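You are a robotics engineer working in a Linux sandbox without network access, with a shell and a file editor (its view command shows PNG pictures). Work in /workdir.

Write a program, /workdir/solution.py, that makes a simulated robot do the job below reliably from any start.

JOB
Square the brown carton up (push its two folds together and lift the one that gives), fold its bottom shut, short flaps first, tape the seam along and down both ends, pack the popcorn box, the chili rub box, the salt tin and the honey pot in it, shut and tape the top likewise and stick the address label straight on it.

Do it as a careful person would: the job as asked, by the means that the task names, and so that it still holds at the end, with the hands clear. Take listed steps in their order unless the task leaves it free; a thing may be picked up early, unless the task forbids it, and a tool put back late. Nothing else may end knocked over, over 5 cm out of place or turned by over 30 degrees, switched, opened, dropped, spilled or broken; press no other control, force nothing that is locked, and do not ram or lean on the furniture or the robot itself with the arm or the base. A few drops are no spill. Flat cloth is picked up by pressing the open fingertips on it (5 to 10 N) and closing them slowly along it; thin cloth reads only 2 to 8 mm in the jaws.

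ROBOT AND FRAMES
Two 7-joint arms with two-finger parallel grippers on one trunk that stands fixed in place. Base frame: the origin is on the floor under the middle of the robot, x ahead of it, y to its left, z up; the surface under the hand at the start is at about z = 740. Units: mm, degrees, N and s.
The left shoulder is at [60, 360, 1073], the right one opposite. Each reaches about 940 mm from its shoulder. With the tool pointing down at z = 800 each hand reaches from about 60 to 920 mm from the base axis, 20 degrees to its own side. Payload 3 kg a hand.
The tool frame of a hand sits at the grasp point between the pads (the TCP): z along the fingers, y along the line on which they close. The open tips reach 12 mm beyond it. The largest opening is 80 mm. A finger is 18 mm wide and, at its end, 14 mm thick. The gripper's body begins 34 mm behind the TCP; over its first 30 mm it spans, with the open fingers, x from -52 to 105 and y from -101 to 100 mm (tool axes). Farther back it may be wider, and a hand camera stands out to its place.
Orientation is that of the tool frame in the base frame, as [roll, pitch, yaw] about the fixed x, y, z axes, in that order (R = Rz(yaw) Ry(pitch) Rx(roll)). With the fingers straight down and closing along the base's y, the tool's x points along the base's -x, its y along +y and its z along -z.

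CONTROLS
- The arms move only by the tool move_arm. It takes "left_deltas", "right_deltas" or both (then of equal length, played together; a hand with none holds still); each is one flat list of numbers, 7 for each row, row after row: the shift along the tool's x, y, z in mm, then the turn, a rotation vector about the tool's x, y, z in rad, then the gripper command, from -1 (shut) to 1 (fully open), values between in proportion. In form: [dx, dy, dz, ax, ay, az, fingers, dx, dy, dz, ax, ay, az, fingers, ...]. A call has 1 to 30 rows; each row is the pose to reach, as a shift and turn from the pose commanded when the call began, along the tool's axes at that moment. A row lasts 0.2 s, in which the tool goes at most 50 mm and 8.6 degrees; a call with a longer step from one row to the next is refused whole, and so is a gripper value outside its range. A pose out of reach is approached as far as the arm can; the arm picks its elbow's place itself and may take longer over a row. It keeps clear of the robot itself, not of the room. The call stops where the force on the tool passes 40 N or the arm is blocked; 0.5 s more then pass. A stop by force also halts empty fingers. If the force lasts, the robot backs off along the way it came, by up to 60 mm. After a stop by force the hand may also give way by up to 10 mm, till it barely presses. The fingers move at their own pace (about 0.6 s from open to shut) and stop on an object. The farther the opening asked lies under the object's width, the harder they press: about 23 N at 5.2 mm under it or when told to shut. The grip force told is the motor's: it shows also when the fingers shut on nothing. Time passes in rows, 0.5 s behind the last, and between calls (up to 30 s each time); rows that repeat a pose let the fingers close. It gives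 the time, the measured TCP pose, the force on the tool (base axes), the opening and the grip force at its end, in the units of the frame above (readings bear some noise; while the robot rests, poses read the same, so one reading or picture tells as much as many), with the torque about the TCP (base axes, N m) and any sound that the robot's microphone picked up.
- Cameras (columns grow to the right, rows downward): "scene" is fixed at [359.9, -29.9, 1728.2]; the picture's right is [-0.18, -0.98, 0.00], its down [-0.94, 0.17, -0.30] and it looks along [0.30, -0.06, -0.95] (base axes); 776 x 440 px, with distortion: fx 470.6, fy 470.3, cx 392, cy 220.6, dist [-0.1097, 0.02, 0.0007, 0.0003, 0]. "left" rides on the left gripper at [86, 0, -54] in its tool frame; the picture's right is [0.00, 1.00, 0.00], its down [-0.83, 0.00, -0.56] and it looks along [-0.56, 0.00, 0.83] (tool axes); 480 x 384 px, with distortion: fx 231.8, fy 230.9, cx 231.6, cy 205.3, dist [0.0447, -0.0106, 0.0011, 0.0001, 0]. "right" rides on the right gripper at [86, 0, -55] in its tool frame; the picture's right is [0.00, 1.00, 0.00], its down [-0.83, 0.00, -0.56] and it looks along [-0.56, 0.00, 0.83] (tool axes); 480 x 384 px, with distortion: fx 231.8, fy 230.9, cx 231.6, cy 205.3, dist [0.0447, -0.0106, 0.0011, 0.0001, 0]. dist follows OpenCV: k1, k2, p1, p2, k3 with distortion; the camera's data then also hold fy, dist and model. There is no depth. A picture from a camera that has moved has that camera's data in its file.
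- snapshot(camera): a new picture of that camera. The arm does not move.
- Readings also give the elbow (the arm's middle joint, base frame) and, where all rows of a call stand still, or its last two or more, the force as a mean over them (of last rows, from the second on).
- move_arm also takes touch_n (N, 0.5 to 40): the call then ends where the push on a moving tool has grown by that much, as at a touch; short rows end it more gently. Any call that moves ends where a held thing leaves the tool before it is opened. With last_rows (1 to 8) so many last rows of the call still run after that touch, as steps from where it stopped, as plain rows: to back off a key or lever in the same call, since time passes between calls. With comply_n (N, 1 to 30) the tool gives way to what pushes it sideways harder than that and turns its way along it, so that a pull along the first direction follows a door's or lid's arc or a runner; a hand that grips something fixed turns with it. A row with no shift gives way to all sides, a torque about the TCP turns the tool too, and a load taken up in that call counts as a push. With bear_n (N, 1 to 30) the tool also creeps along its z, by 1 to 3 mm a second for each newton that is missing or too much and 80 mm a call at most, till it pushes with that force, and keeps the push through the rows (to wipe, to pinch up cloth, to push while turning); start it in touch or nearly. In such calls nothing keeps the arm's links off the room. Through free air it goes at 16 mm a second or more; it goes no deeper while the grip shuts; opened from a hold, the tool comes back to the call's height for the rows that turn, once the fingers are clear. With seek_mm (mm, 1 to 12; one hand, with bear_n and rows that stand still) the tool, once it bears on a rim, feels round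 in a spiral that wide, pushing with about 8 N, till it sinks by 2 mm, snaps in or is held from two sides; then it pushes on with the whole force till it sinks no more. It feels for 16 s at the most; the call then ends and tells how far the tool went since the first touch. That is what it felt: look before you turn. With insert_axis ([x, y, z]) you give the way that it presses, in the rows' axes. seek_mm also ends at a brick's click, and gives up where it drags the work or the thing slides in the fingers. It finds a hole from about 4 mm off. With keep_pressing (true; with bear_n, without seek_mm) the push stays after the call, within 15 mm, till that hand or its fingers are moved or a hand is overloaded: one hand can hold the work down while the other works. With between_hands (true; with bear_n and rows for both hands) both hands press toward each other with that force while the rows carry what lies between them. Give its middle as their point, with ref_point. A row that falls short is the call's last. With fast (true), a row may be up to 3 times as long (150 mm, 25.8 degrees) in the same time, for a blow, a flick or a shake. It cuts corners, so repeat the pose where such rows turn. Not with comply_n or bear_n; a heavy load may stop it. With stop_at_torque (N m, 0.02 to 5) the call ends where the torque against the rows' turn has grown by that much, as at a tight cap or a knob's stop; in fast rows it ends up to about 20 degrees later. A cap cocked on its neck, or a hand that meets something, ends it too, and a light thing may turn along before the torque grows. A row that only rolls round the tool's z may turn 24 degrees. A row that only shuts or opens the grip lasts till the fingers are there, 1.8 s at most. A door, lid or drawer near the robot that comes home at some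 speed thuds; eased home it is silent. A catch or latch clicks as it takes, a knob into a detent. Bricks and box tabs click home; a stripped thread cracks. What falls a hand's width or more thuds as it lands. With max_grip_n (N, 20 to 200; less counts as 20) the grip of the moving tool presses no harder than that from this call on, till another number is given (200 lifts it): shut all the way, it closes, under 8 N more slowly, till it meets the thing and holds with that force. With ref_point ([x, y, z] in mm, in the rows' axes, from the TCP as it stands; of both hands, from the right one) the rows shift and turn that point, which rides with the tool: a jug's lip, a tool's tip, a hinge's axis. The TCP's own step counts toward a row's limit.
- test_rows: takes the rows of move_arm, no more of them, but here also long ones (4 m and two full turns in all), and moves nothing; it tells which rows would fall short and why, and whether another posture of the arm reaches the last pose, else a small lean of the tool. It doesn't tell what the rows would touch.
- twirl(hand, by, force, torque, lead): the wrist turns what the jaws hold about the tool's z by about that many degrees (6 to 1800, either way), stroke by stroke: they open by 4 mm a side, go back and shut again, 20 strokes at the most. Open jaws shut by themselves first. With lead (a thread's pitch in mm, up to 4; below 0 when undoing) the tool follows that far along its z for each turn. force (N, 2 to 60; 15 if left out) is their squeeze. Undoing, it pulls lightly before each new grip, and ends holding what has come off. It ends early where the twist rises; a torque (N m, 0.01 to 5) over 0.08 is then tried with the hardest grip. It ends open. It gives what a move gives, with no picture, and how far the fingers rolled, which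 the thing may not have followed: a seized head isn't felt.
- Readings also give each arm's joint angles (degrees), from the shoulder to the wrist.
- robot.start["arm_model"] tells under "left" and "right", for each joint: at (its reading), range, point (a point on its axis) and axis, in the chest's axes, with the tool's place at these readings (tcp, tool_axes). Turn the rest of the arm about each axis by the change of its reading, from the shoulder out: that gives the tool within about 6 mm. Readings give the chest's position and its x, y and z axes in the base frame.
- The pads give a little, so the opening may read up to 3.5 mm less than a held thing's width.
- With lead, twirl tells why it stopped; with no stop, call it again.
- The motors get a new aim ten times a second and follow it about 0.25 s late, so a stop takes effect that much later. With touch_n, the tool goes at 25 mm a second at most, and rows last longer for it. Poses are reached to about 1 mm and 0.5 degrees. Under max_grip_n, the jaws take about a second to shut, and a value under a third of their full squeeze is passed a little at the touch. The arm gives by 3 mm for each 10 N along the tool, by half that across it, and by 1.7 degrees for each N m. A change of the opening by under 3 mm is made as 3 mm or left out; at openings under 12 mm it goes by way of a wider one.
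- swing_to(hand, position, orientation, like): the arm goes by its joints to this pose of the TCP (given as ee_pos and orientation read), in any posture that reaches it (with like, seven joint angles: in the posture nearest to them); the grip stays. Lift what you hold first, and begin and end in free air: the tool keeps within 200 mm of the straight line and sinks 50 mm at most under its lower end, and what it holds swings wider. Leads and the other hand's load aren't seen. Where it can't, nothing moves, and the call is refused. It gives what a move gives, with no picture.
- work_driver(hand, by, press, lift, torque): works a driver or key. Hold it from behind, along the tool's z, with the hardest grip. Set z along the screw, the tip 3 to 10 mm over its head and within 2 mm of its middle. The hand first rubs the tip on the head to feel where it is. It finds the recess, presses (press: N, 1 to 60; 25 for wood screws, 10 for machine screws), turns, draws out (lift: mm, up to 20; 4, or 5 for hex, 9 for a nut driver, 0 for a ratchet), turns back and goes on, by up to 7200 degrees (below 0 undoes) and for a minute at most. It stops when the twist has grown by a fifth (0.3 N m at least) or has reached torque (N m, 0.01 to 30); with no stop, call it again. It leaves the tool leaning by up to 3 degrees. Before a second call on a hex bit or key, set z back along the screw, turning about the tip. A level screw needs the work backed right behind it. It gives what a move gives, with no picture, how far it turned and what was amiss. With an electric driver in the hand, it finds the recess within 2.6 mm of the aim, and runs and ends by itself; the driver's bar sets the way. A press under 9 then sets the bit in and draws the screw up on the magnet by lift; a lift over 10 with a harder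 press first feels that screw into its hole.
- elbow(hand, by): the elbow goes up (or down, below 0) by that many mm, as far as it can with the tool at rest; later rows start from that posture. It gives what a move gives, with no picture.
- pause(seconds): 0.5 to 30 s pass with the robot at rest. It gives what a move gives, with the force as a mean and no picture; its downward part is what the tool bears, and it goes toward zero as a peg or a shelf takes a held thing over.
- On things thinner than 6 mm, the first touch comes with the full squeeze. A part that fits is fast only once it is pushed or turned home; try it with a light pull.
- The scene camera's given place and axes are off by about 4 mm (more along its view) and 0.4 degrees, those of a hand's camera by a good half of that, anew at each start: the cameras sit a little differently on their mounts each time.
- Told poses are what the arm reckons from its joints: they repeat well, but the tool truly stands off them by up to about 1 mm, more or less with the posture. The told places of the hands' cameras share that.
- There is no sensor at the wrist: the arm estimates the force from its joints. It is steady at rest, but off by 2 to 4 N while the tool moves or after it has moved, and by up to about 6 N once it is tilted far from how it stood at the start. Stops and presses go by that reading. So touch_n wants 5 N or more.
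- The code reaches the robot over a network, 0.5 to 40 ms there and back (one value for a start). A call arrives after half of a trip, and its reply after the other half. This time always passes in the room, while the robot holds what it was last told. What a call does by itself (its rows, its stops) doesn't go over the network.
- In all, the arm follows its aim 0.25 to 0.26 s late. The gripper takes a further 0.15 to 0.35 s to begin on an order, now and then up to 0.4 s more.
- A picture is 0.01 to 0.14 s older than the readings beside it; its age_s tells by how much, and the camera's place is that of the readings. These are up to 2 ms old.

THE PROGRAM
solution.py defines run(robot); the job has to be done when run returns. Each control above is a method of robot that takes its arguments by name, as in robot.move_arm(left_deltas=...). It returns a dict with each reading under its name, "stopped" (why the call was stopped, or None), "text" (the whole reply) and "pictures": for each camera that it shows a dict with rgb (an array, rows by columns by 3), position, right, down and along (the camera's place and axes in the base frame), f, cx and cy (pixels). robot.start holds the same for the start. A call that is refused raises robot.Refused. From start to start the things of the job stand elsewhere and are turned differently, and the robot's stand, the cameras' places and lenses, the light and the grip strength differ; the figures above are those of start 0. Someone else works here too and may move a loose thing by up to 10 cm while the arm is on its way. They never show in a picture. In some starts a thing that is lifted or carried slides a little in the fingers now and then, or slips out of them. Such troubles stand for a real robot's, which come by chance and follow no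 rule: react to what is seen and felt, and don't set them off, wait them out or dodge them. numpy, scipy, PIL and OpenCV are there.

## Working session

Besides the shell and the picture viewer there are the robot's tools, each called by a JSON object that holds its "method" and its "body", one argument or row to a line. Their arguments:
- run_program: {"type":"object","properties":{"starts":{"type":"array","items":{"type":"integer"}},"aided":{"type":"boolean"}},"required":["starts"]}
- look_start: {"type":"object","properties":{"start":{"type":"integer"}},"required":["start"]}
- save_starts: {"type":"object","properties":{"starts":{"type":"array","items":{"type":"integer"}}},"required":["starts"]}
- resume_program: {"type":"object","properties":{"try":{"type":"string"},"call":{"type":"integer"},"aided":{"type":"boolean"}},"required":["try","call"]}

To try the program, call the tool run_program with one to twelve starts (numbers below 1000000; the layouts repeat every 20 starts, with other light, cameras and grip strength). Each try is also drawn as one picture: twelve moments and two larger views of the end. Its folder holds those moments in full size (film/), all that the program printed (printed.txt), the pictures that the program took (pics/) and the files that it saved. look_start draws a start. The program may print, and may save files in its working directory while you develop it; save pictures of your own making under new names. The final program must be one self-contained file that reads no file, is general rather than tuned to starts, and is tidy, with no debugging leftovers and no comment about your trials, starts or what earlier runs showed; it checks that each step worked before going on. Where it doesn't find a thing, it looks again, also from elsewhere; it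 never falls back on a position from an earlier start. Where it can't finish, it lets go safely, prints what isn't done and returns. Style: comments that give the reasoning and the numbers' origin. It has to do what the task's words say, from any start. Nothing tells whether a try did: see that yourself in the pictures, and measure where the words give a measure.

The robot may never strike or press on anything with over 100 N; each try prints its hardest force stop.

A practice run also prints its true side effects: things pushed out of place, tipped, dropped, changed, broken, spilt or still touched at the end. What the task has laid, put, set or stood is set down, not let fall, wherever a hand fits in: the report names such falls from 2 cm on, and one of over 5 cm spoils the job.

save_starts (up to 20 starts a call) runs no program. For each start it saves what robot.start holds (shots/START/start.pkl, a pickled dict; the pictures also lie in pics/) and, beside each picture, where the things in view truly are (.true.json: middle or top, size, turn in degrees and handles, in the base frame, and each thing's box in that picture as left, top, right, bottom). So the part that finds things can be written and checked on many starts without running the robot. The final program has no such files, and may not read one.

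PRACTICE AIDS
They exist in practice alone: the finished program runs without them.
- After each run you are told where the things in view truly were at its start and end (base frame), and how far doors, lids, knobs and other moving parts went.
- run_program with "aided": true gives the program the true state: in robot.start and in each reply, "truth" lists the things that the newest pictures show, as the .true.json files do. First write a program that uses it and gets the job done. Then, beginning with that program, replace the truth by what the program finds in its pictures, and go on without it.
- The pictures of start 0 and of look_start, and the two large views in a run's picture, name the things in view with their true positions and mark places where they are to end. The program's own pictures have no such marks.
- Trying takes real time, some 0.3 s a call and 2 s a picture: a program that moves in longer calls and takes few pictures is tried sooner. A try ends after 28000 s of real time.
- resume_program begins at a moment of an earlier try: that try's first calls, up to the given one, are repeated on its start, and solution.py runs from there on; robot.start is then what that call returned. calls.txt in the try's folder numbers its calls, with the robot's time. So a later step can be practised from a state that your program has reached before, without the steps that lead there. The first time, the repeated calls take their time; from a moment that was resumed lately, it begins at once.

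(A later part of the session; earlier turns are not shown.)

{"method": "run_program", "body": {
  "starts": [41,42,43,46,47,48,50,53],
  "aided": true
}}

```text
start 41: the program ran to its end; ended at 578 s after 314 calls; force stops 1, the hardest at 43 N; side effects: none; picture: runs/065_start41/film.png
truly, at the start (base frame, mm): brown carton middle [680.0, -177.0, 742.0], turned -110.0 degrees; popcorn box middle [706.0, 23.0, 771.0], turned -94.0 degrees; brown carton inside top [636.0, -161.0, 818.0], turned -110.0 degrees; chili rub box middle [714.0, 129.0, 768.0], turned -94.0 degrees; salt tin middle [802.0, 19.0, 772.0], turned -94.0 degrees; honey pot middle [809.0, 119.0, 775.0], turned -94.0 degrees; address label middle [532.0, 60.0, 815.0], turned -76.0 degrees; brown carton back bottom flap middle [543.0, -287.0, 751.0], turned to 0.0 degrees (shut 90.0, open 0.0); brown carton back wall middle [628.0, -318.0, 751.0], turned to 178.0 degrees (shut 90.0, open 0.0); label feeder middle [557.0, 66.0, 777.0], turned -76.0 degrees; brown carton right bottom flap middle [534.0, -321.0, 744.0], turned to -0.0 degrees (shut 90.0, open 0.0); brown carton right wall middle [616.0, -351.0, 744.0], turned to 2.0 degrees (shut 90.0, open 0.0); brown carton back top flap middle [714.0, -349.0, 751.0], turned to 0.0 degrees (shut 90.0, open 0.0); brown carton front bottom flap middle [594.0, -146.0, 742.0], turned to 0.0 degrees (shut 90.0, open 0.0); brown carton right top flap middle [699.0, -381.0, 744.0], turned to -0.0 degrees (shut 90.0, open 0.0); brown carton left bottom flap middle [610.0, -114.0, 748.0], turned to 0.0 degrees (shut 90.0, open 0.0)
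truly, at the end (base frame, mm): brown carton middle [498.0, -239.0, 795.0], turned 59.0 degrees; popcorn box middle [608.0, -298.0, 764.0], turned -119.0 degrees; brown carton inside top [564.0, -279.0, 748.0], turned 59.0 degrees; chili rub box middle [562.0, -273.0, 761.0], turned -118.0 degrees; salt tin middle [617.0, -280.0, 802.0], turned -122.0 degrees; honey pot middle [722.0, -126.0, 763.0], turned 98.0 degrees; address label middle [532.0, 60.0, 815.0], turned -76.0 degrees; brown carton left top flap middle [509.0, -372.0, 882.0], turned to -0.1 degrees (shut 90.0, open 0.0); brown carton back top flap middle [664.0, -331.0, 860.0], turned to -71.3 degrees (shut 90.0, open 0.0); red tape gun middle [627.0, -695.0, 769.0], turned 0.0 degrees; label feeder middle [557.0, 66.0, 777.0], turned -76.0 degrees; brown carton left wall middle [509.0, -372.0, 795.0], turned to 87.4 degrees (shut 90.0, open 0.0); brown carton right top flap middle [619.0, -187.0, 881.0], turned to 12.4 degrees (shut 90.0, open 0.0); brown carton back wall middle [633.0, -312.0, 795.0], turned to 92.6 degrees (shut 90.0, open 0.0); brown carton front top flap middle [467.0, -221.0, 860.0], turned to -72.0 degrees (shut 90.0, open 0.0); brown carton right wall middle [623.0, -180.0, 795.0], turned to 87.4 degrees (shut 90.0, open 0.0)
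truly, parts that move: brown carton back bottom flap turns from 90 (shut) to 0 (open) degrees: 0 at the start, -0.1 to 90.3 on the way, 90 at the end; brown carton back wall turns from 90 (shut) to 0 (open) degrees: 178 at the start, 45 to 178 on the way, 92.6 at the end; brown carton right bottom flap turns from 90 (shut) to 0 (open) degrees: -0 at the start, -0.6 to 152.8 on the way, 89.8 at the end; brown carton right wall turns from 90 (shut) to 0 (open) degrees: 2 at the start, 2 to 135 on the way, 87.4 at the end; brown carton back top flap turns from 90 (shut) to 0 (open) degrees: 0 at the start, -121.1 to 1.6 on the way, -71.3 at the end; brown carton front bottom flap turns from 90 (shut) to 0 (open) degrees: 0 at the start, 0 to 90.4 on the way, 90.1 at the end; brown carton right top flap turns from 90 (shut) to 0 (open) degrees: -0 at the start, -0 to 29.6 on the way, 12.4 at the end; brown carton left bottom flap turns from 90 (shut) to 0 (open) degrees: 0 at the start, 0 to 146.9 on the way, 89.8 at the end
Trouble as I pack the honey pot: stopped in row 4 (left hand): the held thing left the tool; the commanded pose is now the measured one
Trouble as I pack the honey pot: stopped in row 6 (left hand): the force on the tool passed its limit at 43 N (the readings are from after the stop); the commanded pose is now the measured one
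Trouble as I pack the honey pot: the honey pot stands out of the carton
Trouble as I pack the honey pot: the fingers have met something at the honey pot
Not done: pack the honey pot; look at the packed carton; fold the short flaps of the top; fold the long flaps of the top; tape the seam of the top; put the tape gun back; stick the label on

start 42: the program ran to its end; ended at 695 s after 360 calls; force stops 0; side effects: none; picture: runs/065_start42/film.png
truly, at the start (base frame, mm): brown carton middle [612.0, -204.0, 742.0], turned -107.0 degrees; popcorn box middle [711.0, 33.0, 771.0], turned -91.0 degrees; brown carton inside top [567.0, -190.0, 818.0], turned -107.0 degrees; chili rub box middle [712.0, 139.0, 768.0], turned -91.0 degrees; salt tin middle [807.0, 34.0, 772.0], turned -91.0 degrees; honey pot middle [808.0, 134.0, 775.0], turned -91.0 degrees; address label middle [551.0, 49.0, 815.0], turned -92.0 degrees; brown carton back wall middle [568.0, -347.0, 751.0], turned to 178.0 degrees (shut 90.0, open 0.0); brown carton right wall middle [558.0, -381.0, 744.0], turned to 2.0 degrees (shut 90.0, open 0.0); brown carton back bottom flap middle [481.0, -320.0, 751.0], turned to 0.0 degrees (shut 90.0, open 0.0); brown carton back top flap middle [655.0, -374.0, 751.0], turned to 0.0 degrees (shut 90.0, open 0.0); brown carton right bottom flap middle [474.0, -355.0, 744.0], turned to -0.0 degrees (shut 90.0, open 0.0); brown carton left wall middle [622.0, -170.0, 748.0], turned to 2.0 degrees (shut 90.0, open 0.0); brown carton front bottom flap middle [525.0, -177.0, 742.0], turned to 0.0 degrees (shut 90.0, open 0.0); brown carton front top flap middle [699.0, -230.0, 742.0], turned to 0.0 degrees (shut 90.0, open 0.0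); brown carton left bottom flap middle [539.0, -145.0, 748.0], turned to 0.0 degrees (shut 90.0, open 0.0)
truly, at the end (base frame, mm): brown carton middle [589.0, -140.0, 795.0], turned 10.0 degrees; salt tin middle [612.0, -258.0, 803.0], turned -171.0 degrees; address label middle [551.0, 49.0, 815.0], turned -92.0 degrees; brown carton front top flap middle [594.0, -164.0, 877.0], turned to 41.5 degrees (shut 90.0, open 0.0); red tape gun middle [626.0, -694.0, 769.0], turned 0.0 degrees; label feeder middle [577.0, 49.0, 777.0], turned -92.0 degrees; brown carton back top flap middle [612.0, -266.0, 876.0], turned to 42.0 degrees (shut 90.0, open 0.0); brown carton back wall middle [616.0, -291.0, 795.0], turned to 90.4 degrees (shut 90.0, open 0.0); brown carton left top flap middle [530.0, -227.0, 842.0], turned to 92.8 degrees (shut 90.0, open 0.0); brown carton right top flap middle [675.0, -203.0, 845.0], turned to 89.2 degrees (shut 90.0, open 0.0); gift board middle [759.0, 85.0, 746.0], turned -91.0 degrees; brown carton left wall middle [493.0, -234.0, 795.0], turned to 89.6 degrees (shut 90.0, open 0.0); brown carton right wall middle [713.0, -196.0, 795.0], turned to 89.6 degrees (shut 90.0, open 0.0); sachet middle [638.0, -870.0, 751.0], turned -90.0 degrees
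truly, parts that move: brown carton back wall turns from 90 (shut) to 0 (open) degrees: 178 at the start, 45 to 178 on the way, 90.4 at the end; brown carton right wall turns from 90 (shut) to 0 (open) degrees: 2 at the start, 2 to 135 on the way, 89.6 at the end; brown carton back bottom flap turns from 90 (shut) to 0 (open) degrees: 0 at the start, 0 to 90.4 on the way, 90 at the end; brown carton back top flap turns from 90 (shut) to 0 (open) degrees: 0 at the start, -120.5 to 90.3 on the way, 42 at the end; brown carton right bottom flap turns from 90 (shut) to 0 (open) degrees: -0 at the start, -0.2 to 151.3 on the way, 89.7 at the end; brown carton left wall turns from 90 (shut) to 0 (open) degrees: 2 at the start, 2 to 135 on the way, 89.6 at the end; brown carton front bottom flap turns from 90 (shut) to 0 (open) degrees: 0 at the start, 0 to 90.4 on the way, 90 at the end; brown carton front top flap turns from 90 (shut) to 0 (open) degrees: 0 at the start, -121.7 to 90.3 on the way, 41.5 at the end
Trouble as I fold the long flaps of the top: the long flaps stand up again
Trouble as I fold the long flaps of the top: the long flaps stand up again
Trouble as I fold the long flaps of the top: the long flaps stand up again
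Trouble as I fold the long flaps of the top: the long flaps stand up again
Not done: fold the long flaps of the top; tape the seam of the top; put the tape gun back; stick the label on

start 43: the program ran to its end; ended at 740 s after 371 calls; force stops 0; side effects: none; picture: runs/065_start43/film.png
truly, at the start (base frame, mm): brown carton middle [612.0, -211.0, 742.0], turned -81.0 degrees; popcorn box middle [699.0, 35.0, 771.0], turned -89.0 degrees; brown carton inside top [565.0, -218.0, 818.0], turned -81.0 degrees; chili rub box middle [698.0, 141.0, 768.0], turned -89.0 degrees; salt tin middle [795.0, 39.0, 772.0], turned -89.0 degrees; honey pot middle [794.0, 139.0, 775.0], turned -89.0 degrees; address label middle [520.0, 43.0, 815.0], turned -74.0 degrees; label feeder middle [545.0, 50.0, 777.0], turned -74.0 degrees; brown carton back bottom flap middle [546.0, -373.0, 751.0], turned to 0.0 degrees (shut 90.0, open 0.0); brown carton front bottom flap middle [522.0, -226.0, 742.0], turned to 0.0 degrees (shut 90.0, open 0.0); brown carton left bottom flap middle [520.0, -190.0, 748.0], turned to 0.0 degrees (shut 90.0, open 0.0); brown carton back wall middle [636.0, -358.0, 751.0], turned to 178.0 degrees (shut 90.0, open 0.0); brown carton left wall middle [606.0, -176.0, 748.0], turned to 2.0 degrees (shut 90.0, open 0.0); gift board middle [747.0, 88.0, 746.0], turned -89.0 degrees; brown carton left top flap middle [692.0, -162.0, 748.0], turned to 0.0 degrees (shut 90.0, open 0.0); brown carton back top flap middle [726.0, -343.0, 751.0], turned to 0.0 degrees (shut 90.0, open 0.0)
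truly, at the end (base frame, mm): brown carton middle [585.0, -140.0, 795.0], turned 11.0 degrees; address label middle [591.0, -181.0, 850.0], turned -80.0 degrees; brown carton front top flap middle [592.0, -177.0, 848.0], turned to 90.3 degrees (shut 90.0, open 0.0); brown carton back top flap middle [609.0, -253.0, 848.0], turned to 90.2 degrees (shut 90.0, open 0.0); brown carton right top flap middle [673.0, -201.0, 844.0], turned to 90.9 degrees (shut 90.0, open 0.0); brown carton left top flap middle [528.0, -228.0, 843.0], turned to 91.0 degrees (shut 90.0, open 0.0); brown carton back wall middle [616.0, -290.0, 795.0], turned to 91.0 degrees (shut 90.0, open 0.0); brown carton right wall middle [710.0, -194.0, 795.0], turned to 89.0 degrees (shut 90.0, open 0.0); brown carton left wall middle [491.0, -236.0, 795.0], turned to 89.0 degrees (shut 90.0, open 0.0); label feeder middle [545.0, 50.0, 777.0], turned -74.0 degrees; red tape gun middle [658.0, -570.0, 769.0], turned -20.0 degrees
truly, parts that move: brown carton back bottom flap turns from 90 (shut) to 0 (open) degrees: 0 at the start, 0 to 90.4 on the way, 90 at the end; brown carton front bottom flap turns from 90 (shut) to 0 (open) degrees: 0 at the start, 0 to 90.5 on the way, 90 at the end; brown carton left bottom flap turns from 90 (shut) to 0 (open) degrees: 0 at the start, 0 to 154.2 on the way, 89.7 at the end; brown carton back wall turns from 90 (shut) to 0 (open) degrees: 178 at the start, 45 to 178 on the way, 91 at the end; brown carton left wall turns from 90 (shut) to 0 (open) degrees: 2 at the start, 2 to 135 on the way, 89 at the end; brown carton left top flap turns from 90 (shut) to 0 (open) degrees: 0 at the start, 0 to 150.2 on the way, 91 at the end; brown carton back top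 flap turns from 90 (shut) to 0 (open) degrees: 0 at the start, -120.9 to 90.4 on the way, 90.2 at the end; brown carton right bottom flap turns from 90 (shut) to 0 (open) degrees: -0 at the start, -0.5 to 146.3 on the way, 89.8 at the end
The carton is packed, taped and labelled.

start 46: the program ran to its end; ended at 791 s after 398 calls; force stops 0; side effects: none; picture: runs/065_start46/film.png
truly, at the start (base frame, mm): brown carton middle [645.0, -200.0, 742.0], turned -74.0 degrees; popcorn box middle [686.0, 33.0, 771.0], turned -101.0 degrees; brown carton inside top [600.0, -213.0, 818.0], turned -74.0 degrees; chili rub box middle [706.0, 137.0, 768.0], turned -101.0 degrees; salt tin middle [781.0, 18.0, 772.0], turned -101.0 degrees; honey pot middle [800.0, 116.0, 775.0], turned -101.0 degrees; address label middle [513.0, 78.0, 815.0], turned -90.0 degrees; label feeder middle [539.0, 78.0, 777.0], turned -90.0 degrees; brown carton back bottom flap middle [598.0, -369.0, 751.0], turned to 0.0 degrees (shut 90.0, open 0.0); brown carton back wall middle [686.0, -344.0, 751.0], turned to 178.0 degrees (shut 90.0, open 0.0); brown carton front bottom flap middle [557.0, -225.0, 742.0], turned to 0.0 degrees (shut 90.0, open 0.0); brown carton left bottom flap middle [551.0, -190.0, 748.0], turned to 0.0 degrees (shut 90.0, open 0.0); brown carton left wall middle [636.0, -166.0, 748.0], turned to 2.0 degrees (shut 90.0, open 0.0); gift board middle [743.0, 76.0, 746.0], turned -101.0 degrees; brown carton back top flap middle [774.0, -319.0, 751.0], turned to 0.0 degrees (shut 90.0, open 0.0); brown carton front top flap middle [733.0, -175.0, 742.0], turned to 0.0 degrees (shut 90.0, open 0.0)
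truly, at the end (base frame, mm): brown carton middle [585.0, -140.0, 795.0], turned 11.0 degrees; address label middle [594.0, -180.0, 850.0], turned -79.0 degrees; brown carton front top flap middle [593.0, -177.0, 848.0], turned to 90.4 degrees (shut 90.0, open 0.0); brown carton back top flap middle [609.0, -253.0, 848.0], turned to 90.3 degrees (shut 90.0, open 0.0); brown carton right top flap middle [673.0, -201.0, 843.0], turned to 91.8 degrees (shut 90.0, open 0.0); brown carton left top flap middle [529.0, -229.0, 843.0], turned to 91.2 degrees (shut 90.0, open 0.0); brown carton back wall middle [617.0, -290.0, 795.0], turned to 90.8 degrees (shut 90.0, open 0.0); brown carton right wall middle [711.0, -194.0, 795.0], turned to 89.2 degrees (shut 90.0, open 0.0); brown carton left wall middle [491.0, -237.0, 795.0], turned to 89.2 degrees (shut 90.0, open 0.0); label feeder middle [539.0, 78.0, 777.0], turned -90.0 degrees
truly, parts that move: brown carton back bottom flap turns from 90 (shut) to 0 (open) degrees: 0 at the start, 0 to 90.4 on the way, 90 at the end; brown carton back wall turns from 90 (shut) to 0 (open) degrees: 178 at the start, 45 to 178 on the way, 90.8 at the end; brown carton front bottom flap turns from 90 (shut) to 0 (open) degrees: 0 at the start, 0 to 90.3 on the way, 90 at the end; brown carton left bottom flap turns from 90 (shut) to 0 (open) degrees: 0 at the start, 0 to 154.8 on the way, 89.7 at the end; brown carton left wall turns from 90 (shut) to 0 (open) degrees: 2 at the start, 2 to 135 on the way, 89.2 at the end; brown carton back top flap turns from 90 (shut) to 0 (open) degrees: 0 at the start, -120.9 to 90.4 on the way, 90.3 at the end; brown carton front top flap turns from 90 (shut) to 0 (open) degrees: 0 at the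 start, -121.6 to 90.4 on the way, 90.4 at the end; brown carton right bottom flap turns from 90 (shut) to 0 (open) degrees: -0 at the start, -0.8 to 144.9 on the way, 89.7 at the end
Trouble as I tape the seam of the bottom: stopped in row 3 (right hand): the held thing left the tool; the commanded pose is now the measured one
The carton is packed, taped and labelled.

start 47: the program ran to its end; ended at 465 s after 242 calls; force stops 1, the hardest at 40 N; side effects: none; picture: runs/065_start47/film.png
truly, at the start (base frame, mm): brown carton middle [670.0, -190.0, 742.0], turned -100.0 degrees; popcorn box middle [705.0, 12.0, 771.0], turned -95.0 degrees; brown carton inside top [624.0, -182.0, 818.0], turned -100.0 degrees; chili rub box middle [714.0, 118.0, 768.0], turned -95.0 degrees; salt tin middle [801.0, 6.0, 772.0], turned -95.0 degrees; honey pot middle [810.0, 106.0, 775.0], turned -95.0 degrees; address label middle [537.0, 69.0, 815.0], turned -103.0 degrees; brown carton back bottom flap middle [554.0, -322.0, 751.0], turned to 0.0 degrees (shut 90.0, open 0.0); label feeder middle [562.0, 63.0, 777.0], turned -103.0 degrees; brown carton front bottom flap middle [580.0, -175.0, 742.0], turned to 0.0 degrees (shut 90.0, open 0.0); brown carton left bottom flap middle [590.0, -141.0, 748.0], turned to 0.0 degrees (shut 90.0, open 0.0); brown carton right bottom flap middle [552.0, -358.0, 744.0], turned to -0.0 degrees (shut 90.0, open 0.0); brown carton back wall middle [644.0, -338.0, 751.0], turned to 178.0 degrees (shut 90.0, open 0.0); brown carton left wall middle [676.0, -156.0, 748.0], turned to 2.0 degrees (shut 90.0, open 0.0); brown carton right wall middle [638.0, -373.0, 744.0], turned to 2.0 degrees (shut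 90.0, open 0.0); brown carton back top flap middle [734.0, -354.0, 751.0], turned to 0.0 degrees (shut 90.0, open 0.0)
truly, at the end (base frame, mm): brown carton middle [593.0, -139.0, 869.0], turned -170.0 degrees; chili rub box middle [714.0, 118.0, 768.0], turned -95.0 degrees; salt tin middle [801.0, 6.0, 772.0], turned -95.0 degrees; honey pot middle [810.0, 106.0, 775.0], turned -95.0 degrees; brown carton front bottom flap middle [598.0, -169.0, 945.0], turned to 53.3 degrees (shut 90.0, open 0.0); red tape gun middle [627.0, -697.0, 769.0], turned -1.0 degrees; brown carton back bottom flap middle [609.0, -261.0, 945.0], turned to 53.3 degrees (shut 90.0, open 0.0); brown carton back wall middle [614.0, -291.0, 869.0], turned to 92.1 degrees (shut 90.0, open 0.0); brown carton right bottom flap middle [531.0, -229.0, 917.0], turned to 91.8 degrees (shut 90.0, open 0.0); brown carton left bottom flap middle [676.0, -201.0, 919.0], turned to 89.3 degrees (shut 90.0, open 0.0); brown carton right wall middle [493.0, -234.0, 869.0], turned to 87.9 degrees (shut 90.0, open 0.0); brown carton front top flap middle [593.0, -139.0, 778.0], turned to 0.6 degrees (shut 90.0, open 0.0); brown carton left wall middle [714.0, -196.0, 869.0], turned to 87.9 degrees (shut 90.0, open 0.0); brown carton back top flap middle [614.0, -290.0, 778.0], turned to 1.5 degrees (shut 90.0, open 0.0); gift board middle [757.0, 60.0, 746.0], turned -95.0 degrees; brown carton right top flap middle [493.0, -234.0, 782.0], turned to -0.0 degrees (shut 90.0, open 0.0)
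truly, parts that move: brown carton back bottom flap turns from 90 (shut) to 0 (open) degrees: 0 at the start, 0 to 90.3 on the way, 53.3 at the end; brown carton front bottom flap turns from 90 (shut) to 0 (open) degrees: 0 at the start, 0 to 90.3 on the way, 53.3 at the end; brown carton left bottom flap turns from 90 (shut) to 0 (open) degrees: 0 at the start, 0 to 147.5 on the way, 89.3 at the end; brown carton right bottom flap turns from 90 (shut) to 0 (open) degrees: -0 at the start, -0.3 to 151.9 on the way, 91.8 at the end; brown carton back wall turns from 90 (shut) to 0 (open) degrees: 178 at the start, 45 to 178 on the way, 92.1 at the end; brown carton left wall turns from 90 (shut) to 0 (open) degrees: 2 at the start, 2 to 135 on the way, 87.9 at the end; brown carton right wall turns from 90 (shut) to 0 (open) degrees: 2 at the start, 2 to 135 on the way, 87.9 at the end; brown carton back top flap turns from 90 (shut) to 0 (open) degrees: 0 at the start, 0 to 1.8 on the way, 1.5 at the end
Trouble as I square the carton up: stopped in row 2 (left hand): the force on the tool passed its limit at 40 N (the readings are from after the stop); the commanded pose is now the measured one
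Trouble as I tape the seam of the bottom: the tape has not stuck to the carton's end
Trouble as I tape the seam of the bottom: the tape has not stuck to the carton's end
Trouble as I tape the seam of the bottom: the tape has not stuck to the carton's end
Trouble as I tape the seam of the bottom: stopped in row 3 (right hand): the held thing left the tool; the commanded pose is now the measured one
Not done: tape the seam of the bottom; turn the carton over; open its top wide; pack the popcorn box; pack the chili rub box; pack the salt tin; pack the honey pot; look at the packed carton; fold the short flaps of the top; fold the long flaps of the top; tape the seam of the top; put the tape gun back; stick the label on

start 48: the program ran to its end; ended at 1078 s after 571 calls; force stops 1, the hardest at 40 N; side effects: none; picture: runs/065_start48/film.png
truly, at the start (base frame, mm): brown carton middle [569.0, -193.0, 742.0], turned -75.0 degrees; popcorn box middle [695.0, 52.0, 771.0], turned -89.0 degrees; brown carton inside top [524.0, -205.0, 818.0], turned -75.0 degrees; chili rub box middle [694.0, 158.0, 768.0], turned -89.0 degrees; salt tin middle [791.0, 56.0, 772.0], turned -89.0 degrees; honey pot middle [790.0, 156.0, 775.0], turned -89.0 degrees; address label middle [526.0, 79.0, 815.0], turned -107.0 degrees; brown carton back bottom flap middle [521.0, -362.0, 751.0], turned to 0.0 degrees (shut 90.0, open 0.0); brown carton back wall middle [609.0, -337.0, 751.0], turned to 178.0 degrees (shut 90.0, open 0.0); brown carton right bottom flap middle [534.0, -394.0, 744.0], turned to -0.0 degrees (shut 90.0, open 0.0); brown carton right wall middle [619.0, -371.0, 744.0], turned to 2.0 degrees (shut 90.0, open 0.0); label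 feeder middle [551.0, 71.0, 777.0], turned -107.0 degrees; brown carton back top flap middle [697.0, -313.0, 751.0], turned to 0.0 degrees (shut 90.0, open 0.0); brown carton right top flap middle [703.0, -348.0, 744.0], turned to -0.0 degrees (shut 90.0, open 0.0); brown carton front bottom flap middle [481.0, -217.0, 742.0], turned to 0.0 degrees (shut 90.0, open 0.0); gift board middle [743.0, 105.0, 746.0], turned -89.0 degrees
truly, at the end (base frame, mm): brown carton middle [585.0, -139.0, 795.0], turned 11.0 degrees; address label middle [593.0, -181.0, 850.0], turned -79.0 degrees; brown carton front top flap middle [593.0, -176.0, 848.0], turned to 90.4 degrees (shut 90.0, open 0.0); brown carton back top flap middle [610.0, -252.0, 848.0], turned to 90.3 degrees (shut 90.0, open 0.0); brown carton right top flap middle [674.0, -200.0, 843.0], turned to 92.3 degrees (shut 90.0, open 0.0); brown carton left top flap middle [529.0, -228.0, 843.0], turned to 91.5 degrees (shut 90.0, open 0.0); brown carton back wall middle [617.0, -289.0, 795.0], turned to 90.7 degrees (shut 90.0, open 0.0); brown carton right wall middle [711.0, -192.0, 795.0], turned to 89.3 degrees (shut 90.0, open 0.0); brown carton left wall middle [492.0, -236.0, 795.0], turned to 89.3 degrees (shut 90.0, open 0.0); label feeder middle [551.0, 71.0, 777.0], turned -107.0 degrees; red tape gun middle [654.0, -575.0, 769.0], turned -6.0 degrees
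truly, parts that move: brown carton back bottom flap turns from 90 (shut) to 0 (open) degrees: 0 at the start, -0.1 to 90.5 on the way, 90 at the end; brown carton back wall turns from 90 (shut) to 0 (open) degrees: 178 at the start, 45 to 178 on the way, 90.7 at the end; brown carton right bottom flap turns from 90 (shut) to 0 (open) degrees: -0 at the start, -0.3 to 151.9 on the way, 89.7 at the end; brown carton right wall turns from 90 (shut) to 0 (open) degrees: 2 at the start, 2 to 135 on the way, 89.3 at the end; brown carton back top flap turns from 90 (shut) to 0 (open) degrees: 0 at the start, -120 to 90.4 on the way, 90.3 at the end; brown carton right top flap turns from 90 (shut) to 0 (open) degrees: -0 at the start, -0 to 152.5 on the way, 92.3 at the end; brown carton front bottom flap turns from 90 (shut) to 0 (open) degrees: 0 at the start, 0 to 90.4 on the way, 90 at the end; brown carton left top flap turns from 90 (shut) to 0 (open) degrees: 0 at the start, 0 to 149.5 on the way, 91.5 at the end
Trouble as I square the carton up: stopped in row 4 (left hand): the force on the tool passed its limit at 40 N (the readings are from after the stop); the commanded pose is now the measured one
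Trouble as I tape the seam of the bottom: the tape gun's roller does not meet the carton
Trouble as I tape the seam of the bottom: the tape is not cut
Trouble as I tape the seam of the bottom: the tape is not cut
Trouble as I pack the chili rub box: stopped in row 5 (left hand): the held thing left the tool; the commanded pose is now the measured one
The carton is packed, taped and labelled.

start 50: the program ran to its end; ended at 775 s after 391 calls; force stops 0; side effects: none; picture: runs/065_start50/film.png
truly, at the start (base frame, mm): brown carton middle [650.0, -186.0, 742.0], turned -121.0 degrees; popcorn box middle [709.0, 43.0, 771.0], turned -104.0 degrees; brown carton inside top [610.0, -162.0, 818.0], turned -121.0 degrees; chili rub box middle [733.0, 146.0, 768.0], turned -104.0 degrees; salt tin middle [803.0, 23.0, 772.0], turned -104.0 degrees; honey pot middle [826.0, 120.0, 775.0], turned -104.0 degrees; address label middle [534.0, 68.0, 815.0], turned -107.0 degrees; label feeder middle [559.0, 60.0, 777.0], turned -107.0 degrees; brown carton back wall middle [573.0, -314.0, 751.0], turned to 178.0 degrees (shut 90.0, open 0.0); brown carton back bottom flap middle [495.0, -267.0, 751.0], turned to 0.0 degrees (shut 90.0, open 0.0); brown carton right wall middle [555.0, -345.0, 744.0], turned to 2.0 degrees (shut 90.0, open 0.0); brown carton right bottom flap middle [480.0, -299.0, 744.0], turned to -0.0 degrees (shut 90.0, open 0.0); brown carton front bottom flap middle [572.0, -139.0, 742.0], turned to 0.0 degrees (shut 90.0, open 0.0); brown carton left wall middle [668.0, -156.0, 748.0], turned to 2.0 degrees (shut 90.0, open 0.0); brown carton left bottom flap middle [593.0, -111.0, 748.0], turned to 0.0 degrees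 (shut 90.0, open 0.0); brown carton back top flap middle [651.0, -361.0, 751.0], turned to 0.0 degrees (shut 90.0, open 0.0)
truly, at the end (base frame, mm): brown carton middle [583.0, -140.0, 795.0], turned 11.0 degrees; address label middle [592.0, -180.0, 850.0], turned -80.0 degrees; brown carton front top flap middle [590.0, -177.0, 848.0], turned to 90.4 degrees (shut 90.0, open 0.0); brown carton back top flap middle [607.0, -253.0, 848.0], turned to 90.3 degrees (shut 90.0, open 0.0); brown carton right top flap middle [671.0, -202.0, 843.0], turned to 92.4 degrees (shut 90.0, open 0.0); brown carton left top flap middle [526.0, -228.0, 843.0], turned to 91.3 degrees (shut 90.0, open 0.0); brown carton back wall middle [614.0, -290.0, 795.0], turned to 91.2 degrees (shut 90.0, open 0.0); brown carton right wall middle [708.0, -194.0, 795.0], turned to 88.8 degrees (shut 90.0, open 0.0); brown carton left wall middle [489.0, -236.0, 795.0], turned to 88.8 degrees (shut 90.0, open 0.0); label feeder middle [559.0, 60.0, 777.0], turned -107.0 degrees; red tape gun middle [651.0, -581.0, 769.0], turned 12.0 degrees
truly, parts that move: brown carton back wall turns from 90 (shut) to 0 (open) degrees: 178 at the start, 45 to 178 on the way, 91.2 at the end; brown carton back bottom flap turns from 90 (shut) to 0 (open) degrees: 0 at the start, 0 to 90.5 on the way, 90 at the end; brown carton right wall turns from 90 (shut) to 0 (open) degrees: 2 at the start, 2 to 135 on the way, 88.8 at the end; brown carton right bottom flap turns from 90 (shut) to 0 (open) degrees: -0 at the start, -0.6 to 153.6 on the way, 89.7 at the end; brown carton front bottom flap turns from 90 (shut) to 0 (open) degrees: 0 at the start, 0 to 90.4 on the way, 90 at the end; brown carton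 left wall turns from 90 (shut) to 0 (open) degrees: 2 at the start, 2 to 135 on the way, 88.8 at the end; brown carton left bottom flap turns from 90 (shut) to 0 (open) degrees: 0 at the start, 0 to 145.6 on the way, 89.7 at the end; brown carton back top flap turns from 90 (shut) to 0 (open) degrees: 0 at the start, -120.9 to 90.4 on the way, 90.3 at the end
Trouble as I fold the long flaps of the top: the long flaps stand up again
The carton is packed, taped and labelled.

start 53: the program ran to its end; ended at 738 s after 373 calls; force stops 0; side effects: none; picture: runs/065_start53/film.png
truly, at the start (base frame, mm): brown carton middle [678.0, -187.0, 742.0], turned -100.0 degrees; popcorn box middle [698.0, 26.0, 771.0], turned -93.0 degrees; brown carton inside top [632.0, -179.0, 818.0], turned -100.0 degrees; chili rub box middle [703.0, 132.0, 768.0], turned -93.0 degrees; salt tin middle [794.0, 24.0, 772.0], turned -93.0 degrees; honey pot middle [799.0, 124.0, 775.0], turned -93.0 degrees; address label middle [525.0, 61.0, 815.0], turned -112.0 degrees; brown carton back bottom flap middle [562.0, -318.0, 751.0], turned to 0.0 degrees (shut 90.0, open 0.0); brown carton back wall middle [652.0, -335.0, 751.0], turned to 178.0 degrees (shut 90.0, open 0.0); brown carton right bottom flap middle [559.0, -354.0, 744.0], turned to -0.0 degrees (shut 90.0, open 0.0); brown carton right wall middle [645.0, -369.0, 744.0], turned to 2.0 degrees (shut 90.0, open 0.0); brown carton back top flap middle [741.0, -351.0, 751.0], turned to 0.0 degrees (shut 90.0, open 0.0); brown carton right top flap middle [731.0, -385.0, 744.0], turned to -0.0 degrees (shut 90.0, open 0.0); brown carton front bottom flap middle [588.0, -171.0, 742.0], turned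 to 0.0 degrees (shut 90.0, open 0.0); brown carton left bottom flap middle [598.0, -137.0, 748.0], turned to 0.0 degrees (shut 90.0, open 0.0); brown carton left wall middle [684.0, -153.0, 748.0], turned to 2.0 degrees (shut 90.0, open 0.0)
truly, at the end (base frame, mm): brown carton middle [586.0, -140.0, 795.0], turned 11.0 degrees; address label middle [595.0, -181.0, 850.0], turned -80.0 degrees; brown carton back top flap middle [610.0, -253.0, 848.0], turned to 90.3 degrees (shut 90.0, open 0.0); brown carton front top flap middle [594.0, -177.0, 848.0], turned to 90.4 degrees (shut 90.0, open 0.0); brown carton right top flap middle [674.0, -202.0, 843.0], turned to 91.5 degrees (shut 90.0, open 0.0); brown carton left top flap middle [529.0, -229.0, 843.0], turned to 92.4 degrees (shut 90.0, open 0.0); brown carton back wall middle [617.0, -290.0, 795.0], turned to 90.7 degrees (shut 90.0, open 0.0); brown carton right wall middle [711.0, -194.0, 795.0], turned to 89.3 degrees (shut 90.0, open 0.0); brown carton left wall middle [492.0, -236.0, 795.0], turned to 89.3 degrees (shut 90.0, open 0.0); label feeder middle [549.0, 51.0, 777.0], turned -112.0 degrees; red tape gun middle [660.0, -581.0, 769.0], turned 11.0 degrees
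truly, parts that move: brown carton back bottom flap turns from 90 (shut) to 0 (open) degrees: 0 at the start, 0 to 90.4 on the way, 90 at the end; brown carton back wall turns from 90 (shut) to 0 (open) degrees: 178 at the start, 45 to 178 on the way, 90.7 at the end; brown carton right bottom flap turns from 90 (shut) to 0 (open) degrees: -0 at the start, -0.4 to 151.2 on the way, 89.7 at the end; brown carton right wall turns from 90 (shut) to 0 (open) degrees: 2 at the start, 2 to 135 on the way, 89.3 at the end; brown carton back top flap turns from 90 (shut) to 0 (open) degrees: 0 at the start, -121.3 to 90.5 on the way, 90.3 at the end; brown carton right top flap turns from 90 (shut) to 0 (open) degrees: -0 at the start, -0 to 149 on the way, 91.5 at the end; brown carton front bottom flap turns from 90 (shut) to 0 (open) degrees: 0 at the start, 0 to 90.4 on the way, 90 at the end; brown carton left bottom flap turns from 90 (shut) to 0 (open) degrees: 0 at the start, 0 to 147.6 on the way, 89.7 at the end
The carton is packed, taped and labelled.
```

```bash
cd /workdir && for s in 47 48; do echo "== $s"; grep -h "feel\|STOP\|LET GO\|sag\|CLEAR\|LIMIT\| free \| top \| mid \| round \| down \|\] [0-9][0-9] L\|sleeve\| gun " runs/065_start$s/log.txt | cut -c1-150 | head -64; done
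```

```text
== 47
[2] d1 gun  ((615.2,-578.1),-7.1) ERR (-1.1,-0.3,-1.1) s1.00 p1.00
[4] d2 gun  ((615.7,-578),-7.1) ERR (-0.7,-0.2,-1.1) s0.96 p1.00
[15] d3 gun  ((584.4,-713.5),-0.7) ERR (-1.6,-0.5,-0.7) s0.99 p1.00
[20] d5 sleeve  ((689.1,-81.9),-99.9,1.5) ERR (0,-0.2,0.1,-0.5) s0.84
   feel drag_sleeve -4 (3.5,6.6,9.2)
[30] d6 sleeve  ((554.3,-197),-59.5,2) ERR (-1.7,2.7,0.5,-0) s0.78
   feel pop_sleeve 12 (6.5,11.1,15.3,21.8,27.4)
[43] d7 sleeve  ((552.8,-197.5),-59.2,14) ERR (0.4,-0.8,-0.2,-0.7) s0.77
   [46] overbend_sleeve:741 STOP stopped in row 2 (left hand): the force on the tool passed its limit at 40 N (the readings are from after the stop); 
LET GO Trouble('stopped in row 2 (left hand): the force on the tool passed its limit at 40 N (the readings are from after the stop); the commanded pos
[57] d8 sleeve  ((551,-193.6),-59.3,10.7) ERR (-3,2.1,0.7,0) s0.80
[70] d9 sleeve  ((553,-197.4),-59.3,88.5) ERR (0.7,0.4,-0.3,0.1) s0.78
[109] d14 gun  ((584.5,-713.4),-0.7) ERR (-1.5,-0.4,-0.7) s0.99 p1.00
   feel tape_seam -15 (17.2,19.8,22.8)
[117] d15 gun  ((585.3,-713.4),-0.7) ERR (-0.7,-0.4,-0.7) s0.94 p1.00
   sag 2.0
   [124] free L (-1.1,-0.6,22.5) R (-0.9,-2.3,-5.8) w 78.5 22.1
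   feel tape_seam -120 (5.5)
LET GO Trouble("the tape has not stuck to the carton's end")
[146] d17 gun  ((586.3,-714.2),-0.6) ERR (-0.7,-0.2,-0.6) s0.99 p1.00
   feel tape_seam -17 (14,16.4,19.5,22.3)
[155] d18 gun  ((587.1,-714),-0.5) ERR (0.1,-0,-0.5) s0.95 p1.00
   sag 1.25
   [162] free L (-2,-0.6,25.4) R (0.3,-0.9,-5.3) w 78.5 22.1
   feel tape_seam -116 (4.8,4.7,5.9)
LET GO Trouble("the tape has not stuck to the carton's end")
[186] d20 gun  ((584.2,-712.1),-0.8) ERR (-0.8,-0.1,-0.8) s0.99 p1.00
   feel tape_seam -15 (15.8,18.4,21.5)
[194] d21 gun  ((584.2,-712.1),-0.8) ERR (-0.8,-0.1,-0.8) s0.94 p1.00
   sag 0.75
   [201] free L (-1.9,-1.5,22.3) R (-2.9,-2.3,-4.5) w 78.5 21.8
   feel tape_seam -120 (6.7)
LET GO Trouble("the tape has not stuck to the carton's end")
[223] d23 gun  ((586.7,-712.7),-0.6) ERR (-1.3,0.3,-0.6) s0.99 p1.00
   feel tape_seam -15 (15.6,18.4,21.4)
[231] d24 gun  ((587.2,-712.6),-0.5) ERR (-0.8,0.4,-0.5) s0.95 p1.00
   [235] take_gun:663 STOP stopped in row 3 (right hand): the held thing left the tool; the commanded pose is now the measured one ['stopped in row 3 
LET GO Trouble('stopped in row 3 (right hand): the held thing left the tool; the commanded pose is now the measured one')
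== 48
[2] d1 gun  ((608.3,-589.6),-5.8) ERR (-1.3,-1.1,-0.8) s0.98 p1.00
[4] d2 gun  ((607.7,-590.1),-5.7) ERR (-1.9,-1.6,-0.7) s0.96 p1.00
[15] d3 gun  ((583.5,-713.6),-1.1) ERR (-4.5,-1.6,-1.1) s0.99 p1.00
[20] d5 sleeve  ((542.4,-90.3),-74.8,1.7) ERR (1.9,-3.6,0.2,-0.3) s0.78
   feel drag_sleeve -2.5 (5,8.2)
[29] d6 sleeve  ((555.1,-196.9),-60,1.9) ERR (1.1,0.8,0,-0.1) s0.85
   feel pop_sleeve 12 (7.9,12.4,17.4,23.4,28)
[42] d7 sleeve  ((552.9,-195.2),-60.2,13.5) ERR (-0.1,0.5,-0.2,-0.4) s0.84
   [45] overbend_sleeve:741 STOP stopped in row 4 (left hand): the force on the tool passed its limit at 40 N (the readings are from after the stop); 
LET GO Trouble('stopped in row 4 (left hand): the force on the tool passed its limit at 40 N (the readings are from after the stop); the commanded pos
[56] d8 sleeve  ((552.9,-192.8),-60.4,13.3) ERR (0.9,-0.1,-0.4,-1.3) s0.82
[69] d9 sleeve  ((554.5,-195.5),-60.6,89.3) ERR (1.5,-0.7,-0.6,0.8) s0.81
[108] d14 gun  ((585.6,-712.8),-1) ERR (-2.4,-0.8,-1) s0.98 p1.00
   feel tape_seam -15 (16,18.8,22)
[116] d15 gun  ((585,-713),-1) ERR (-3,-1,-1) s0.95 p1.00
   sag 0.0
   [123] free L (-0.2,-1.6,24) R (-1.1,-3.1,-4.9) w 79.2 22.0
   feel tape_seam None (2,2.1,2.6,2.9,3.1)
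LET GO Trouble("the tape gun's roller does not meet the carton")
[148] d17 gun  ((682.2,-716.9),-0.4) ERR (-1.8,-1.9,-0.4) s0.99 p1.00
[150] d18 gun  ((680.7,-716.8),-0.5) ERR (-3.3,-1.8,-0.5) s0.95 p1.00
[161] d19 gun  ((584.9,-714.2),-0.9) ERR (-4.1,-2.2,-0.9) s0.99 p1.00
   feel tape_seam -15 (14.6,17.3,20.6)
[169] d20 gun  ((586.1,-714.1),-0.7) ERR (-2.9,-2.1,-0.7) s0.97 p1.00
   sag -1.0
   [176] free L (-1.1,-0.7,24.1) R (-1.8,-3,-4.7) w 79.2 22.0
   feel tape_seam -120 (5.7)
   feel tape_seam 9 (-0.4,0.1,5.3,13.2)
   [184] top L (-0.5,-0.9,24.1) R (-1.7,-2.8,8.3) w 79.2 22.0
   [185] mid L (-0.5,-0.8,23.9) R (1.3,-2.1,8.9) w 79.2 22.0
   feel tape_seam -9 (16.4)
   [190] round L (-3.7,-0.1,16.5) R (-2.4,-3.4,-3.5) w 80.0 22.0
   [191] down L (1.3,-2.5,15.1) R (-7.9,-4.5,-3.7) w 80.0 22.3
   [192] 50 L (1.3,-2.4,15.5) R (-4.6,-3.5,-5.4) w 80.0 22.3
   [193] 42 L (1.3,-2.1,15.5) R (-7.4,-3.5,-2.1) w 80.0 22.3
   [194] 36 L (3.8,-0.9,14.9) R (-13.5,-6,2.3) w 79.8 22.3
   [195] 30 L (5.2,-0.5,14.6) R (-17.3,-6.3,10.3) w 79.5 22.6
   [196] 30 L (6.2,-0.8,14.3) R (-21.2,-7,14.7) w 79.2 23.2
LET GO Trouble('the tape is not cut')
   [199] let_go:1163 STOP None ['heard: snap']
[216] d22 gun  ((585.8,-713),-1) ERR (-3.2,-1,-1) s1.00 p1.00
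   feel tape_seam -15 (15.8,18.9,22)
[224] d23 gun  ((586.6,-713.7),-0.9) ERR (-2.4,-1.7,-0.9) s0.97 p1.00
   sag -1.0
   [231] free L (-1.1,0.6,25.4) R (-1.4,-2.7,-3.6) w 79.8 22.0
   feel tape_seam -118 (5.2,6.5)
   feel tape_seam 9 (0.1,-0.3,1.8,9.1)
   [240] top L (-0.8,0.1,26) R (-1.7,-2.9,5.2) w 79.8 22.0
   [241] mid L (-0.1,-0.3,25.2) R (0,-1.4,6.7) w 79.8 22.0
   feel tape_seam -11 (14.3,17.5)
   [247] round L (-4.7,0.9,21.9) R (-1.1,-3.9,-3.9) w 80.0 22.0
   [248] down L (-0.2,0.3,21) R (-7.9,-3.7,-2.3) w 80.0 22.3
   [249] 50 L (-0.3,0,21.3) R (-5.1,-5.3,-5.7) w 80.0 22.3
   [250] 42 L (0,0.2,21.2) R (-6.4,-3.1,-4.4) w 80.0 22.3
   [251] 36 L (1.3,1.2,20.8) R (-13.5,-7.2,2.8) w 80.0 22.3
   [252] 30 L (2.7,0.5,20.3) R (-17.9,-5.1,8.7) w 80.0 22.6
   [253] 30 L (3.8,0.3,19.8) R (-20.7,-5.5,13.9) w 80.0 23.2
LET GO Trouble('the tape is not cut')
   [256] let_go:1163 STOP None ['heard: snap']
[273] d25 gun  ((582,-714.6),-0.7) ERR (-4,-2.6,-0.7) s1.00 p1.00
   feel tape_seam -13 (19.1,22)
[280] d26 gun  ((586.9,-713.6),-0.6) ERR (0.9,-1.6,-0.6) s0.88 p1.00
   sag -0.75
   [287] free L (0,-1.4,23.3) R (-2,-3.9,-5.1) w 79.8 22.0
```

```bash
cd /workdir && grep -h "feel pop\|feel drag" runs/065*/log.txt | cut -c1-100; for s in 42 50; do grep -h " box " runs/065_start$s/log.txt | tail -9| cut -c1-170; done
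```

```text
   feel drag_sleeve -4 (3.9,6.4,9.2)
   feel pop_sleeve 12 (5.4,11.8,16.9,21.2,27.8)
   feel drag_sleeve -4 (0.5,3,7.3)
   feel pop_sleeve 12 (10.2,14.2,19.4,23.5,28.9)
   feel drag_sleeve -4 (1.6,3.8,7.2)
   feel pop_sleeve 12 (6.4,11.4,17.7,21.9,26.4)
   feel drag_sleeve -4 (2,4,7.1)
   feel pop_sleeve 12 (7.5,13.3,18,23.8,27.8)
   feel drag_sleeve -4 (3.5,6.6,9.2)
   feel pop_sleeve 12 (6.5,11.1,15.3,21.8,27.4)
   feel drag_sleeve -2.5 (5,8.2)
   feel pop_sleeve 12 (7.9,12.4,17.4,23.4,28)
   feel drag_sleeve -4 (1.9,4.7,7.9)
   feel pop_sleeve 12 (6.9,13.5,18.5,24,29.4)
   feel drag_sleeve -4 (1.6,4.6,7.2)
   feel pop_sleeve 12 (8.1,13.3,18.2,23.8,28.7)
[274] d37 box  ((597.8,-237.3),55.7,-0.3,(88,92),(8.1,6),False) ERR (-1.3,0.3,0.7,-0.7,-1.2,-0.9,0.8,-1.3) s0.77
[284] d38 box  ((601.8,-216.1),9.9,0.4,(89.4,93.1),(6.7,-0.1),False) ERR (-1.1,-0.6,-0.1,0,0.3,0.2,-0.5,-0.1) s0.86
[293] d39 box  ((600.9,-216.4),9.7,1,(90,90),(-23.8,41.8),False) ERR (-2,-0.9,-0.3,0.6,0.8,-2.8,-64.6,0.5) s0.78
[304] d40 box  ((601.2,-216.1),9.8,0.9,(84,83.1),(41.7,41.9),False) ERR (-1.6,-0.6,-0.2,0.5,-5.2,-9.7,0.9,0.6) s0.90
[313] d41 box  ((601.1,-216.3),9.4,1.1,(90,90),(-24.3,42),False) ERR (-1.7,-0.8,-0.6,0.7,0.8,-2.8,-65.8,-0) s0.78
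[324] d42 box  ((601.3,-216),9.7,0.9,(84.7,83.5),(41.9,41.1),False) ERR (-1.6,-0.5,-0.3,0.5,-4.5,-9.3,0.4,-0.9) s0.91
[333] d43 box  ((601.2,-216.1),9.6,0.9,(90,90),(-24.8,42),False) ERR (-1.6,-1.6,-0.4,0.5,0.8,-2.8,-66.3,-0) s0.78
[344] d44 box  ((601.2,-216),9.7,1,(83.9,83.4),(41.8,42),False) ERR (-1.7,-1.5,-0.3,0.6,-5.3,-9.4,0.3,-0) s0.89
[353] d45 box  ((601,-215.9),9.4,1.1,(90,90),(-24.8,42.1),False) ERR (-1.8,-0.4,-0.6,0.7,0.8,-2.8,-66.3,0.1) s0.78
[263] d36 box  ((599.8,-235.2),54.7,1.2,(93,92.5),(-73.8,-74.7),False) ERR (-1,1.4,-0.3,-0.1,0.4,1.1,-1.4,-2.9) s0.91
[271] d37 box  ((599.2,-235.1),54.8,1.3,(93.9,92.1),(6.7,7.5),False) ERR (0.3,1.5,-0.2,0,1.4,0.8,-0.6,0.2) s0.75
[280] d38 box  ((599.6,-213.6),10.2,1.2,(95.4,93.2),(6,-0.5),False) ERR (0.6,1.6,0.2,-0.1,2.9,1.9,-1.2,-0.5) s0.83
[289] d39 box  ((599.8,-214.2),9.7,1.7,(90,90),(-24.5,42.4),False) ERR (0.8,1,-0.3,0.4,-2.5,-1.3,-65.4,1.1) s0.73
[300] d40 box  ((599.8,-213.9),9.3,1.8,(86.3,85.8),(41.5,41.4),False) ERR (0.8,1.3,-0.7,0.5,-6.2,-5.5,0.6,0.1) s0.86
[309] d41 box  ((599.3,-213.5),9.9,1.5,(90,90),(42.1,41.9),False) ERR (0.3,1.8,-0.1,0.2,-2.4,-1.3,0.5,-0) s0.85
[355] d44 box  ((600.3,-213.4),9.9,1.8,(90,90),(90,90),False) ERR (1.4,1.9,-0.1,0.6,-2.4,-1.6,-0.4,-0.3) s0.70
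[381] d49 box  ((599.5,-214.2),10.5,1.8,(90,90),(90,90),False) ERR (0.3,0.8,-0.5,0.6,-2.4,-1.3,-0.4,-0.3) s0.81
[391] d51 box  ((599.2,-214.4),10.3,1.6,(90,90),(90,90),False) ERR (0.1,0.6,-0.7,0.4,-2.4,-1.3,-0.4,-0.3) s0.83
```

```bash
cd /workdir && sed -n 739,742p solution.py | cut -c1-130; ls runs/065_start48/film runs/065_start47/film; grep -h "feel tape\|sag\|snap" runs/065_start{41,42,43,46,50,53}/log.txt | cut -c1-60 | paste - - - - - - | cut -c1-250 | sed 's/feel tape_seam//g; s/  */ /g'; sed -n '/\[287\]/,$p' runs/065_start48/log.txt | head -16 | cut -c1-100
```

```text
        arms.go({**stop(first, -12, 100), **cradle(first, 15, 100)}, jaws={"left": 50, "right": 80})
        arms.go({**stop(first, -12), **cradle(first, 15)}, step=15)
        arms.go(*[{**stop(ring, 2), **cradle(ring, -2, 1)} for ring in np.linspace(first, 92, 22)])
        arms.go(cradle(92, -2, -8), step=2)
runs/065_start47/film:
00_0s.png
01_24s.png
02_43s.png
03_71s.png
04_98s.png
05_128s.png
06_155s.png
07_211s.png
08_264s.png
09_335s.png
10_396s.png
11_465s.png

runs/065_start48/film:
00_0s.png
01_38s.png
02_72s.png
03_112s.png
04_167s.png
05_238s.png
06_373s.png
07_517s.png
08_679s.png
09_796s.png
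10_936s.png
11_1078s.png
 -15 (16.6,18.7,21.6)	 sag 1.0	 -120 (6.3)	 9 (0.1,0.2,1.1,8)	 -11 (13,16.7)	 [128] tape_seam:949 STOP None ['heard: snap']
 -15 (15.4,18.8,22.3)	 sag 0.25	 -116 (2.7,4.5,5.7)	 9 (0,-0.2,0.4,7.1)	 -13 (10.8,13.9,16.6)	 [131] tape_seam:949 STOP None ['heard: snap']
 -15 (16.4,18.2,22.5)	 sag 0.5	 -118 (4.7,6.6)	 9 (0.6,1.9,2.5,8.7)	 -11 (14.6,17.6)	 [129] tape_seam:949 STOP None ['heard: snap']
 -13 (17.3,21)	 sag -0.5	 -116 (5.2,5.4,6.2)	 9 (1.2,1.6,3.4,9.4)	 -9 (20.2)	 [325] tape_seam:956 STOP None ['heard: snap']
 -13 (16.6,20)	 -13 (16.7,20.1)	 sag -0.75	 -118 (3.5,5.6)	 9 (0.9,1,0.9,8.9)	 -13 (11.6,14.5,17.9)
 [154] tape_seam:949 STOP None ['heard: snap']	 -13 (18.8,22.8)	 sag -0.5	 -118 (4,8.2)	 9 (-0.9,-0.3,4,11.5)	 -11 (13.8,17.3)
 [350] tape_seam:956 STOP None ['heard: snap']	 -15 (16.2,19.2,20.8)	 sag -0.75	 -118 (4.9,6.2)	 9 (-0.3,-0.6,2.1,8.9)	 -11 (13.4,16)
 [130] tape_seam:949 STOP None ['heard: snap']	 -15 (16.3,19.8,23.3)	 sag -0.5	 -118 (5.3,5.9)	 9 (1.8,0.8,4,11.1)	 -9 (16.3)
 [345] tape_seam:956 STOP None ['heard: snap']	 -15 (13.7,17.1,20.1)	 sag -0.25	 -120 (6.7)	 9 (0.8,0.8,3.2,8.7)	 -13 (13,14.7,17.4)
 [130] tape_seam:949 STOP None ['heard: snap']	 -15 (15.9,19.2,21.9)	 sag -0.25	 -120 (5.9)	 9 (2.2,1.5,6.2,11.9)	 -11 (13.7,17.3)
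 [327] tape_seam:956 STOP None ['heard: snap']					
   [287] free L (0,-1.4,23.3) R (-2,-3.9,-5.1) w 79.8 22.0
   feel tape_seam -118 (5,6.6)
   feel tape_seam 7 (-0.4,0.8,-0.1,2,7.9)
   [297] top L (0.8,-0.9,22.9) R (-0.5,-3.8,3.6) w 79.8 22.0
   [298] mid L (0.6,-0.3,23.3) R (0.5,-2.7,5) w 79.8 22.0
   feel tape_seam -11 (15.3,18.5)
   [304] round L (-3.3,0,19.7) R (-1.2,-1.9,-4) w 79.8 22.0
   [305] down L (-0.7,1.3,19.7) R (-8.3,-4.2,-2.6) w 79.8 22.0
   [306] 50 L (-1,1.4,20) R (-4.8,-4.6,-3) w 79.8 22.0
   [307] tape_seam:949 STOP None ['heard: snap']
   [307] 42 L (-0.9,1.3,19.7) R (-5.2,-3.8,-3.6) w 79.8 22.0
   [311] cut L (0.9,0.6,2.5) R (0.2,0.9,-4.7) w 80.0 22.0
[319] d27 box  ((609.1,-209.8),13.6,-2.6,(90,90),(90,90),True) ERR (1.7,-2.8,0.6,-1.9,-1.2,-1.8,-0.4
      q (35,24,2,66,9,83,-54) (-40,-3,36,100,14,84,-96) aimerr ['(0,0.7,-0.1)', '(0.1,0.2,-0.1)']
   feel flip_box 71 (4.5,8.6,11.7,15.7)
[339] d28 box  ((623.8,-341.6),0.2,0.2,(0.5,2.4),(-2.5,0.2),False) ERR (0.9,-1.9,0.2,-0.5,0.5,1.3,-1
```

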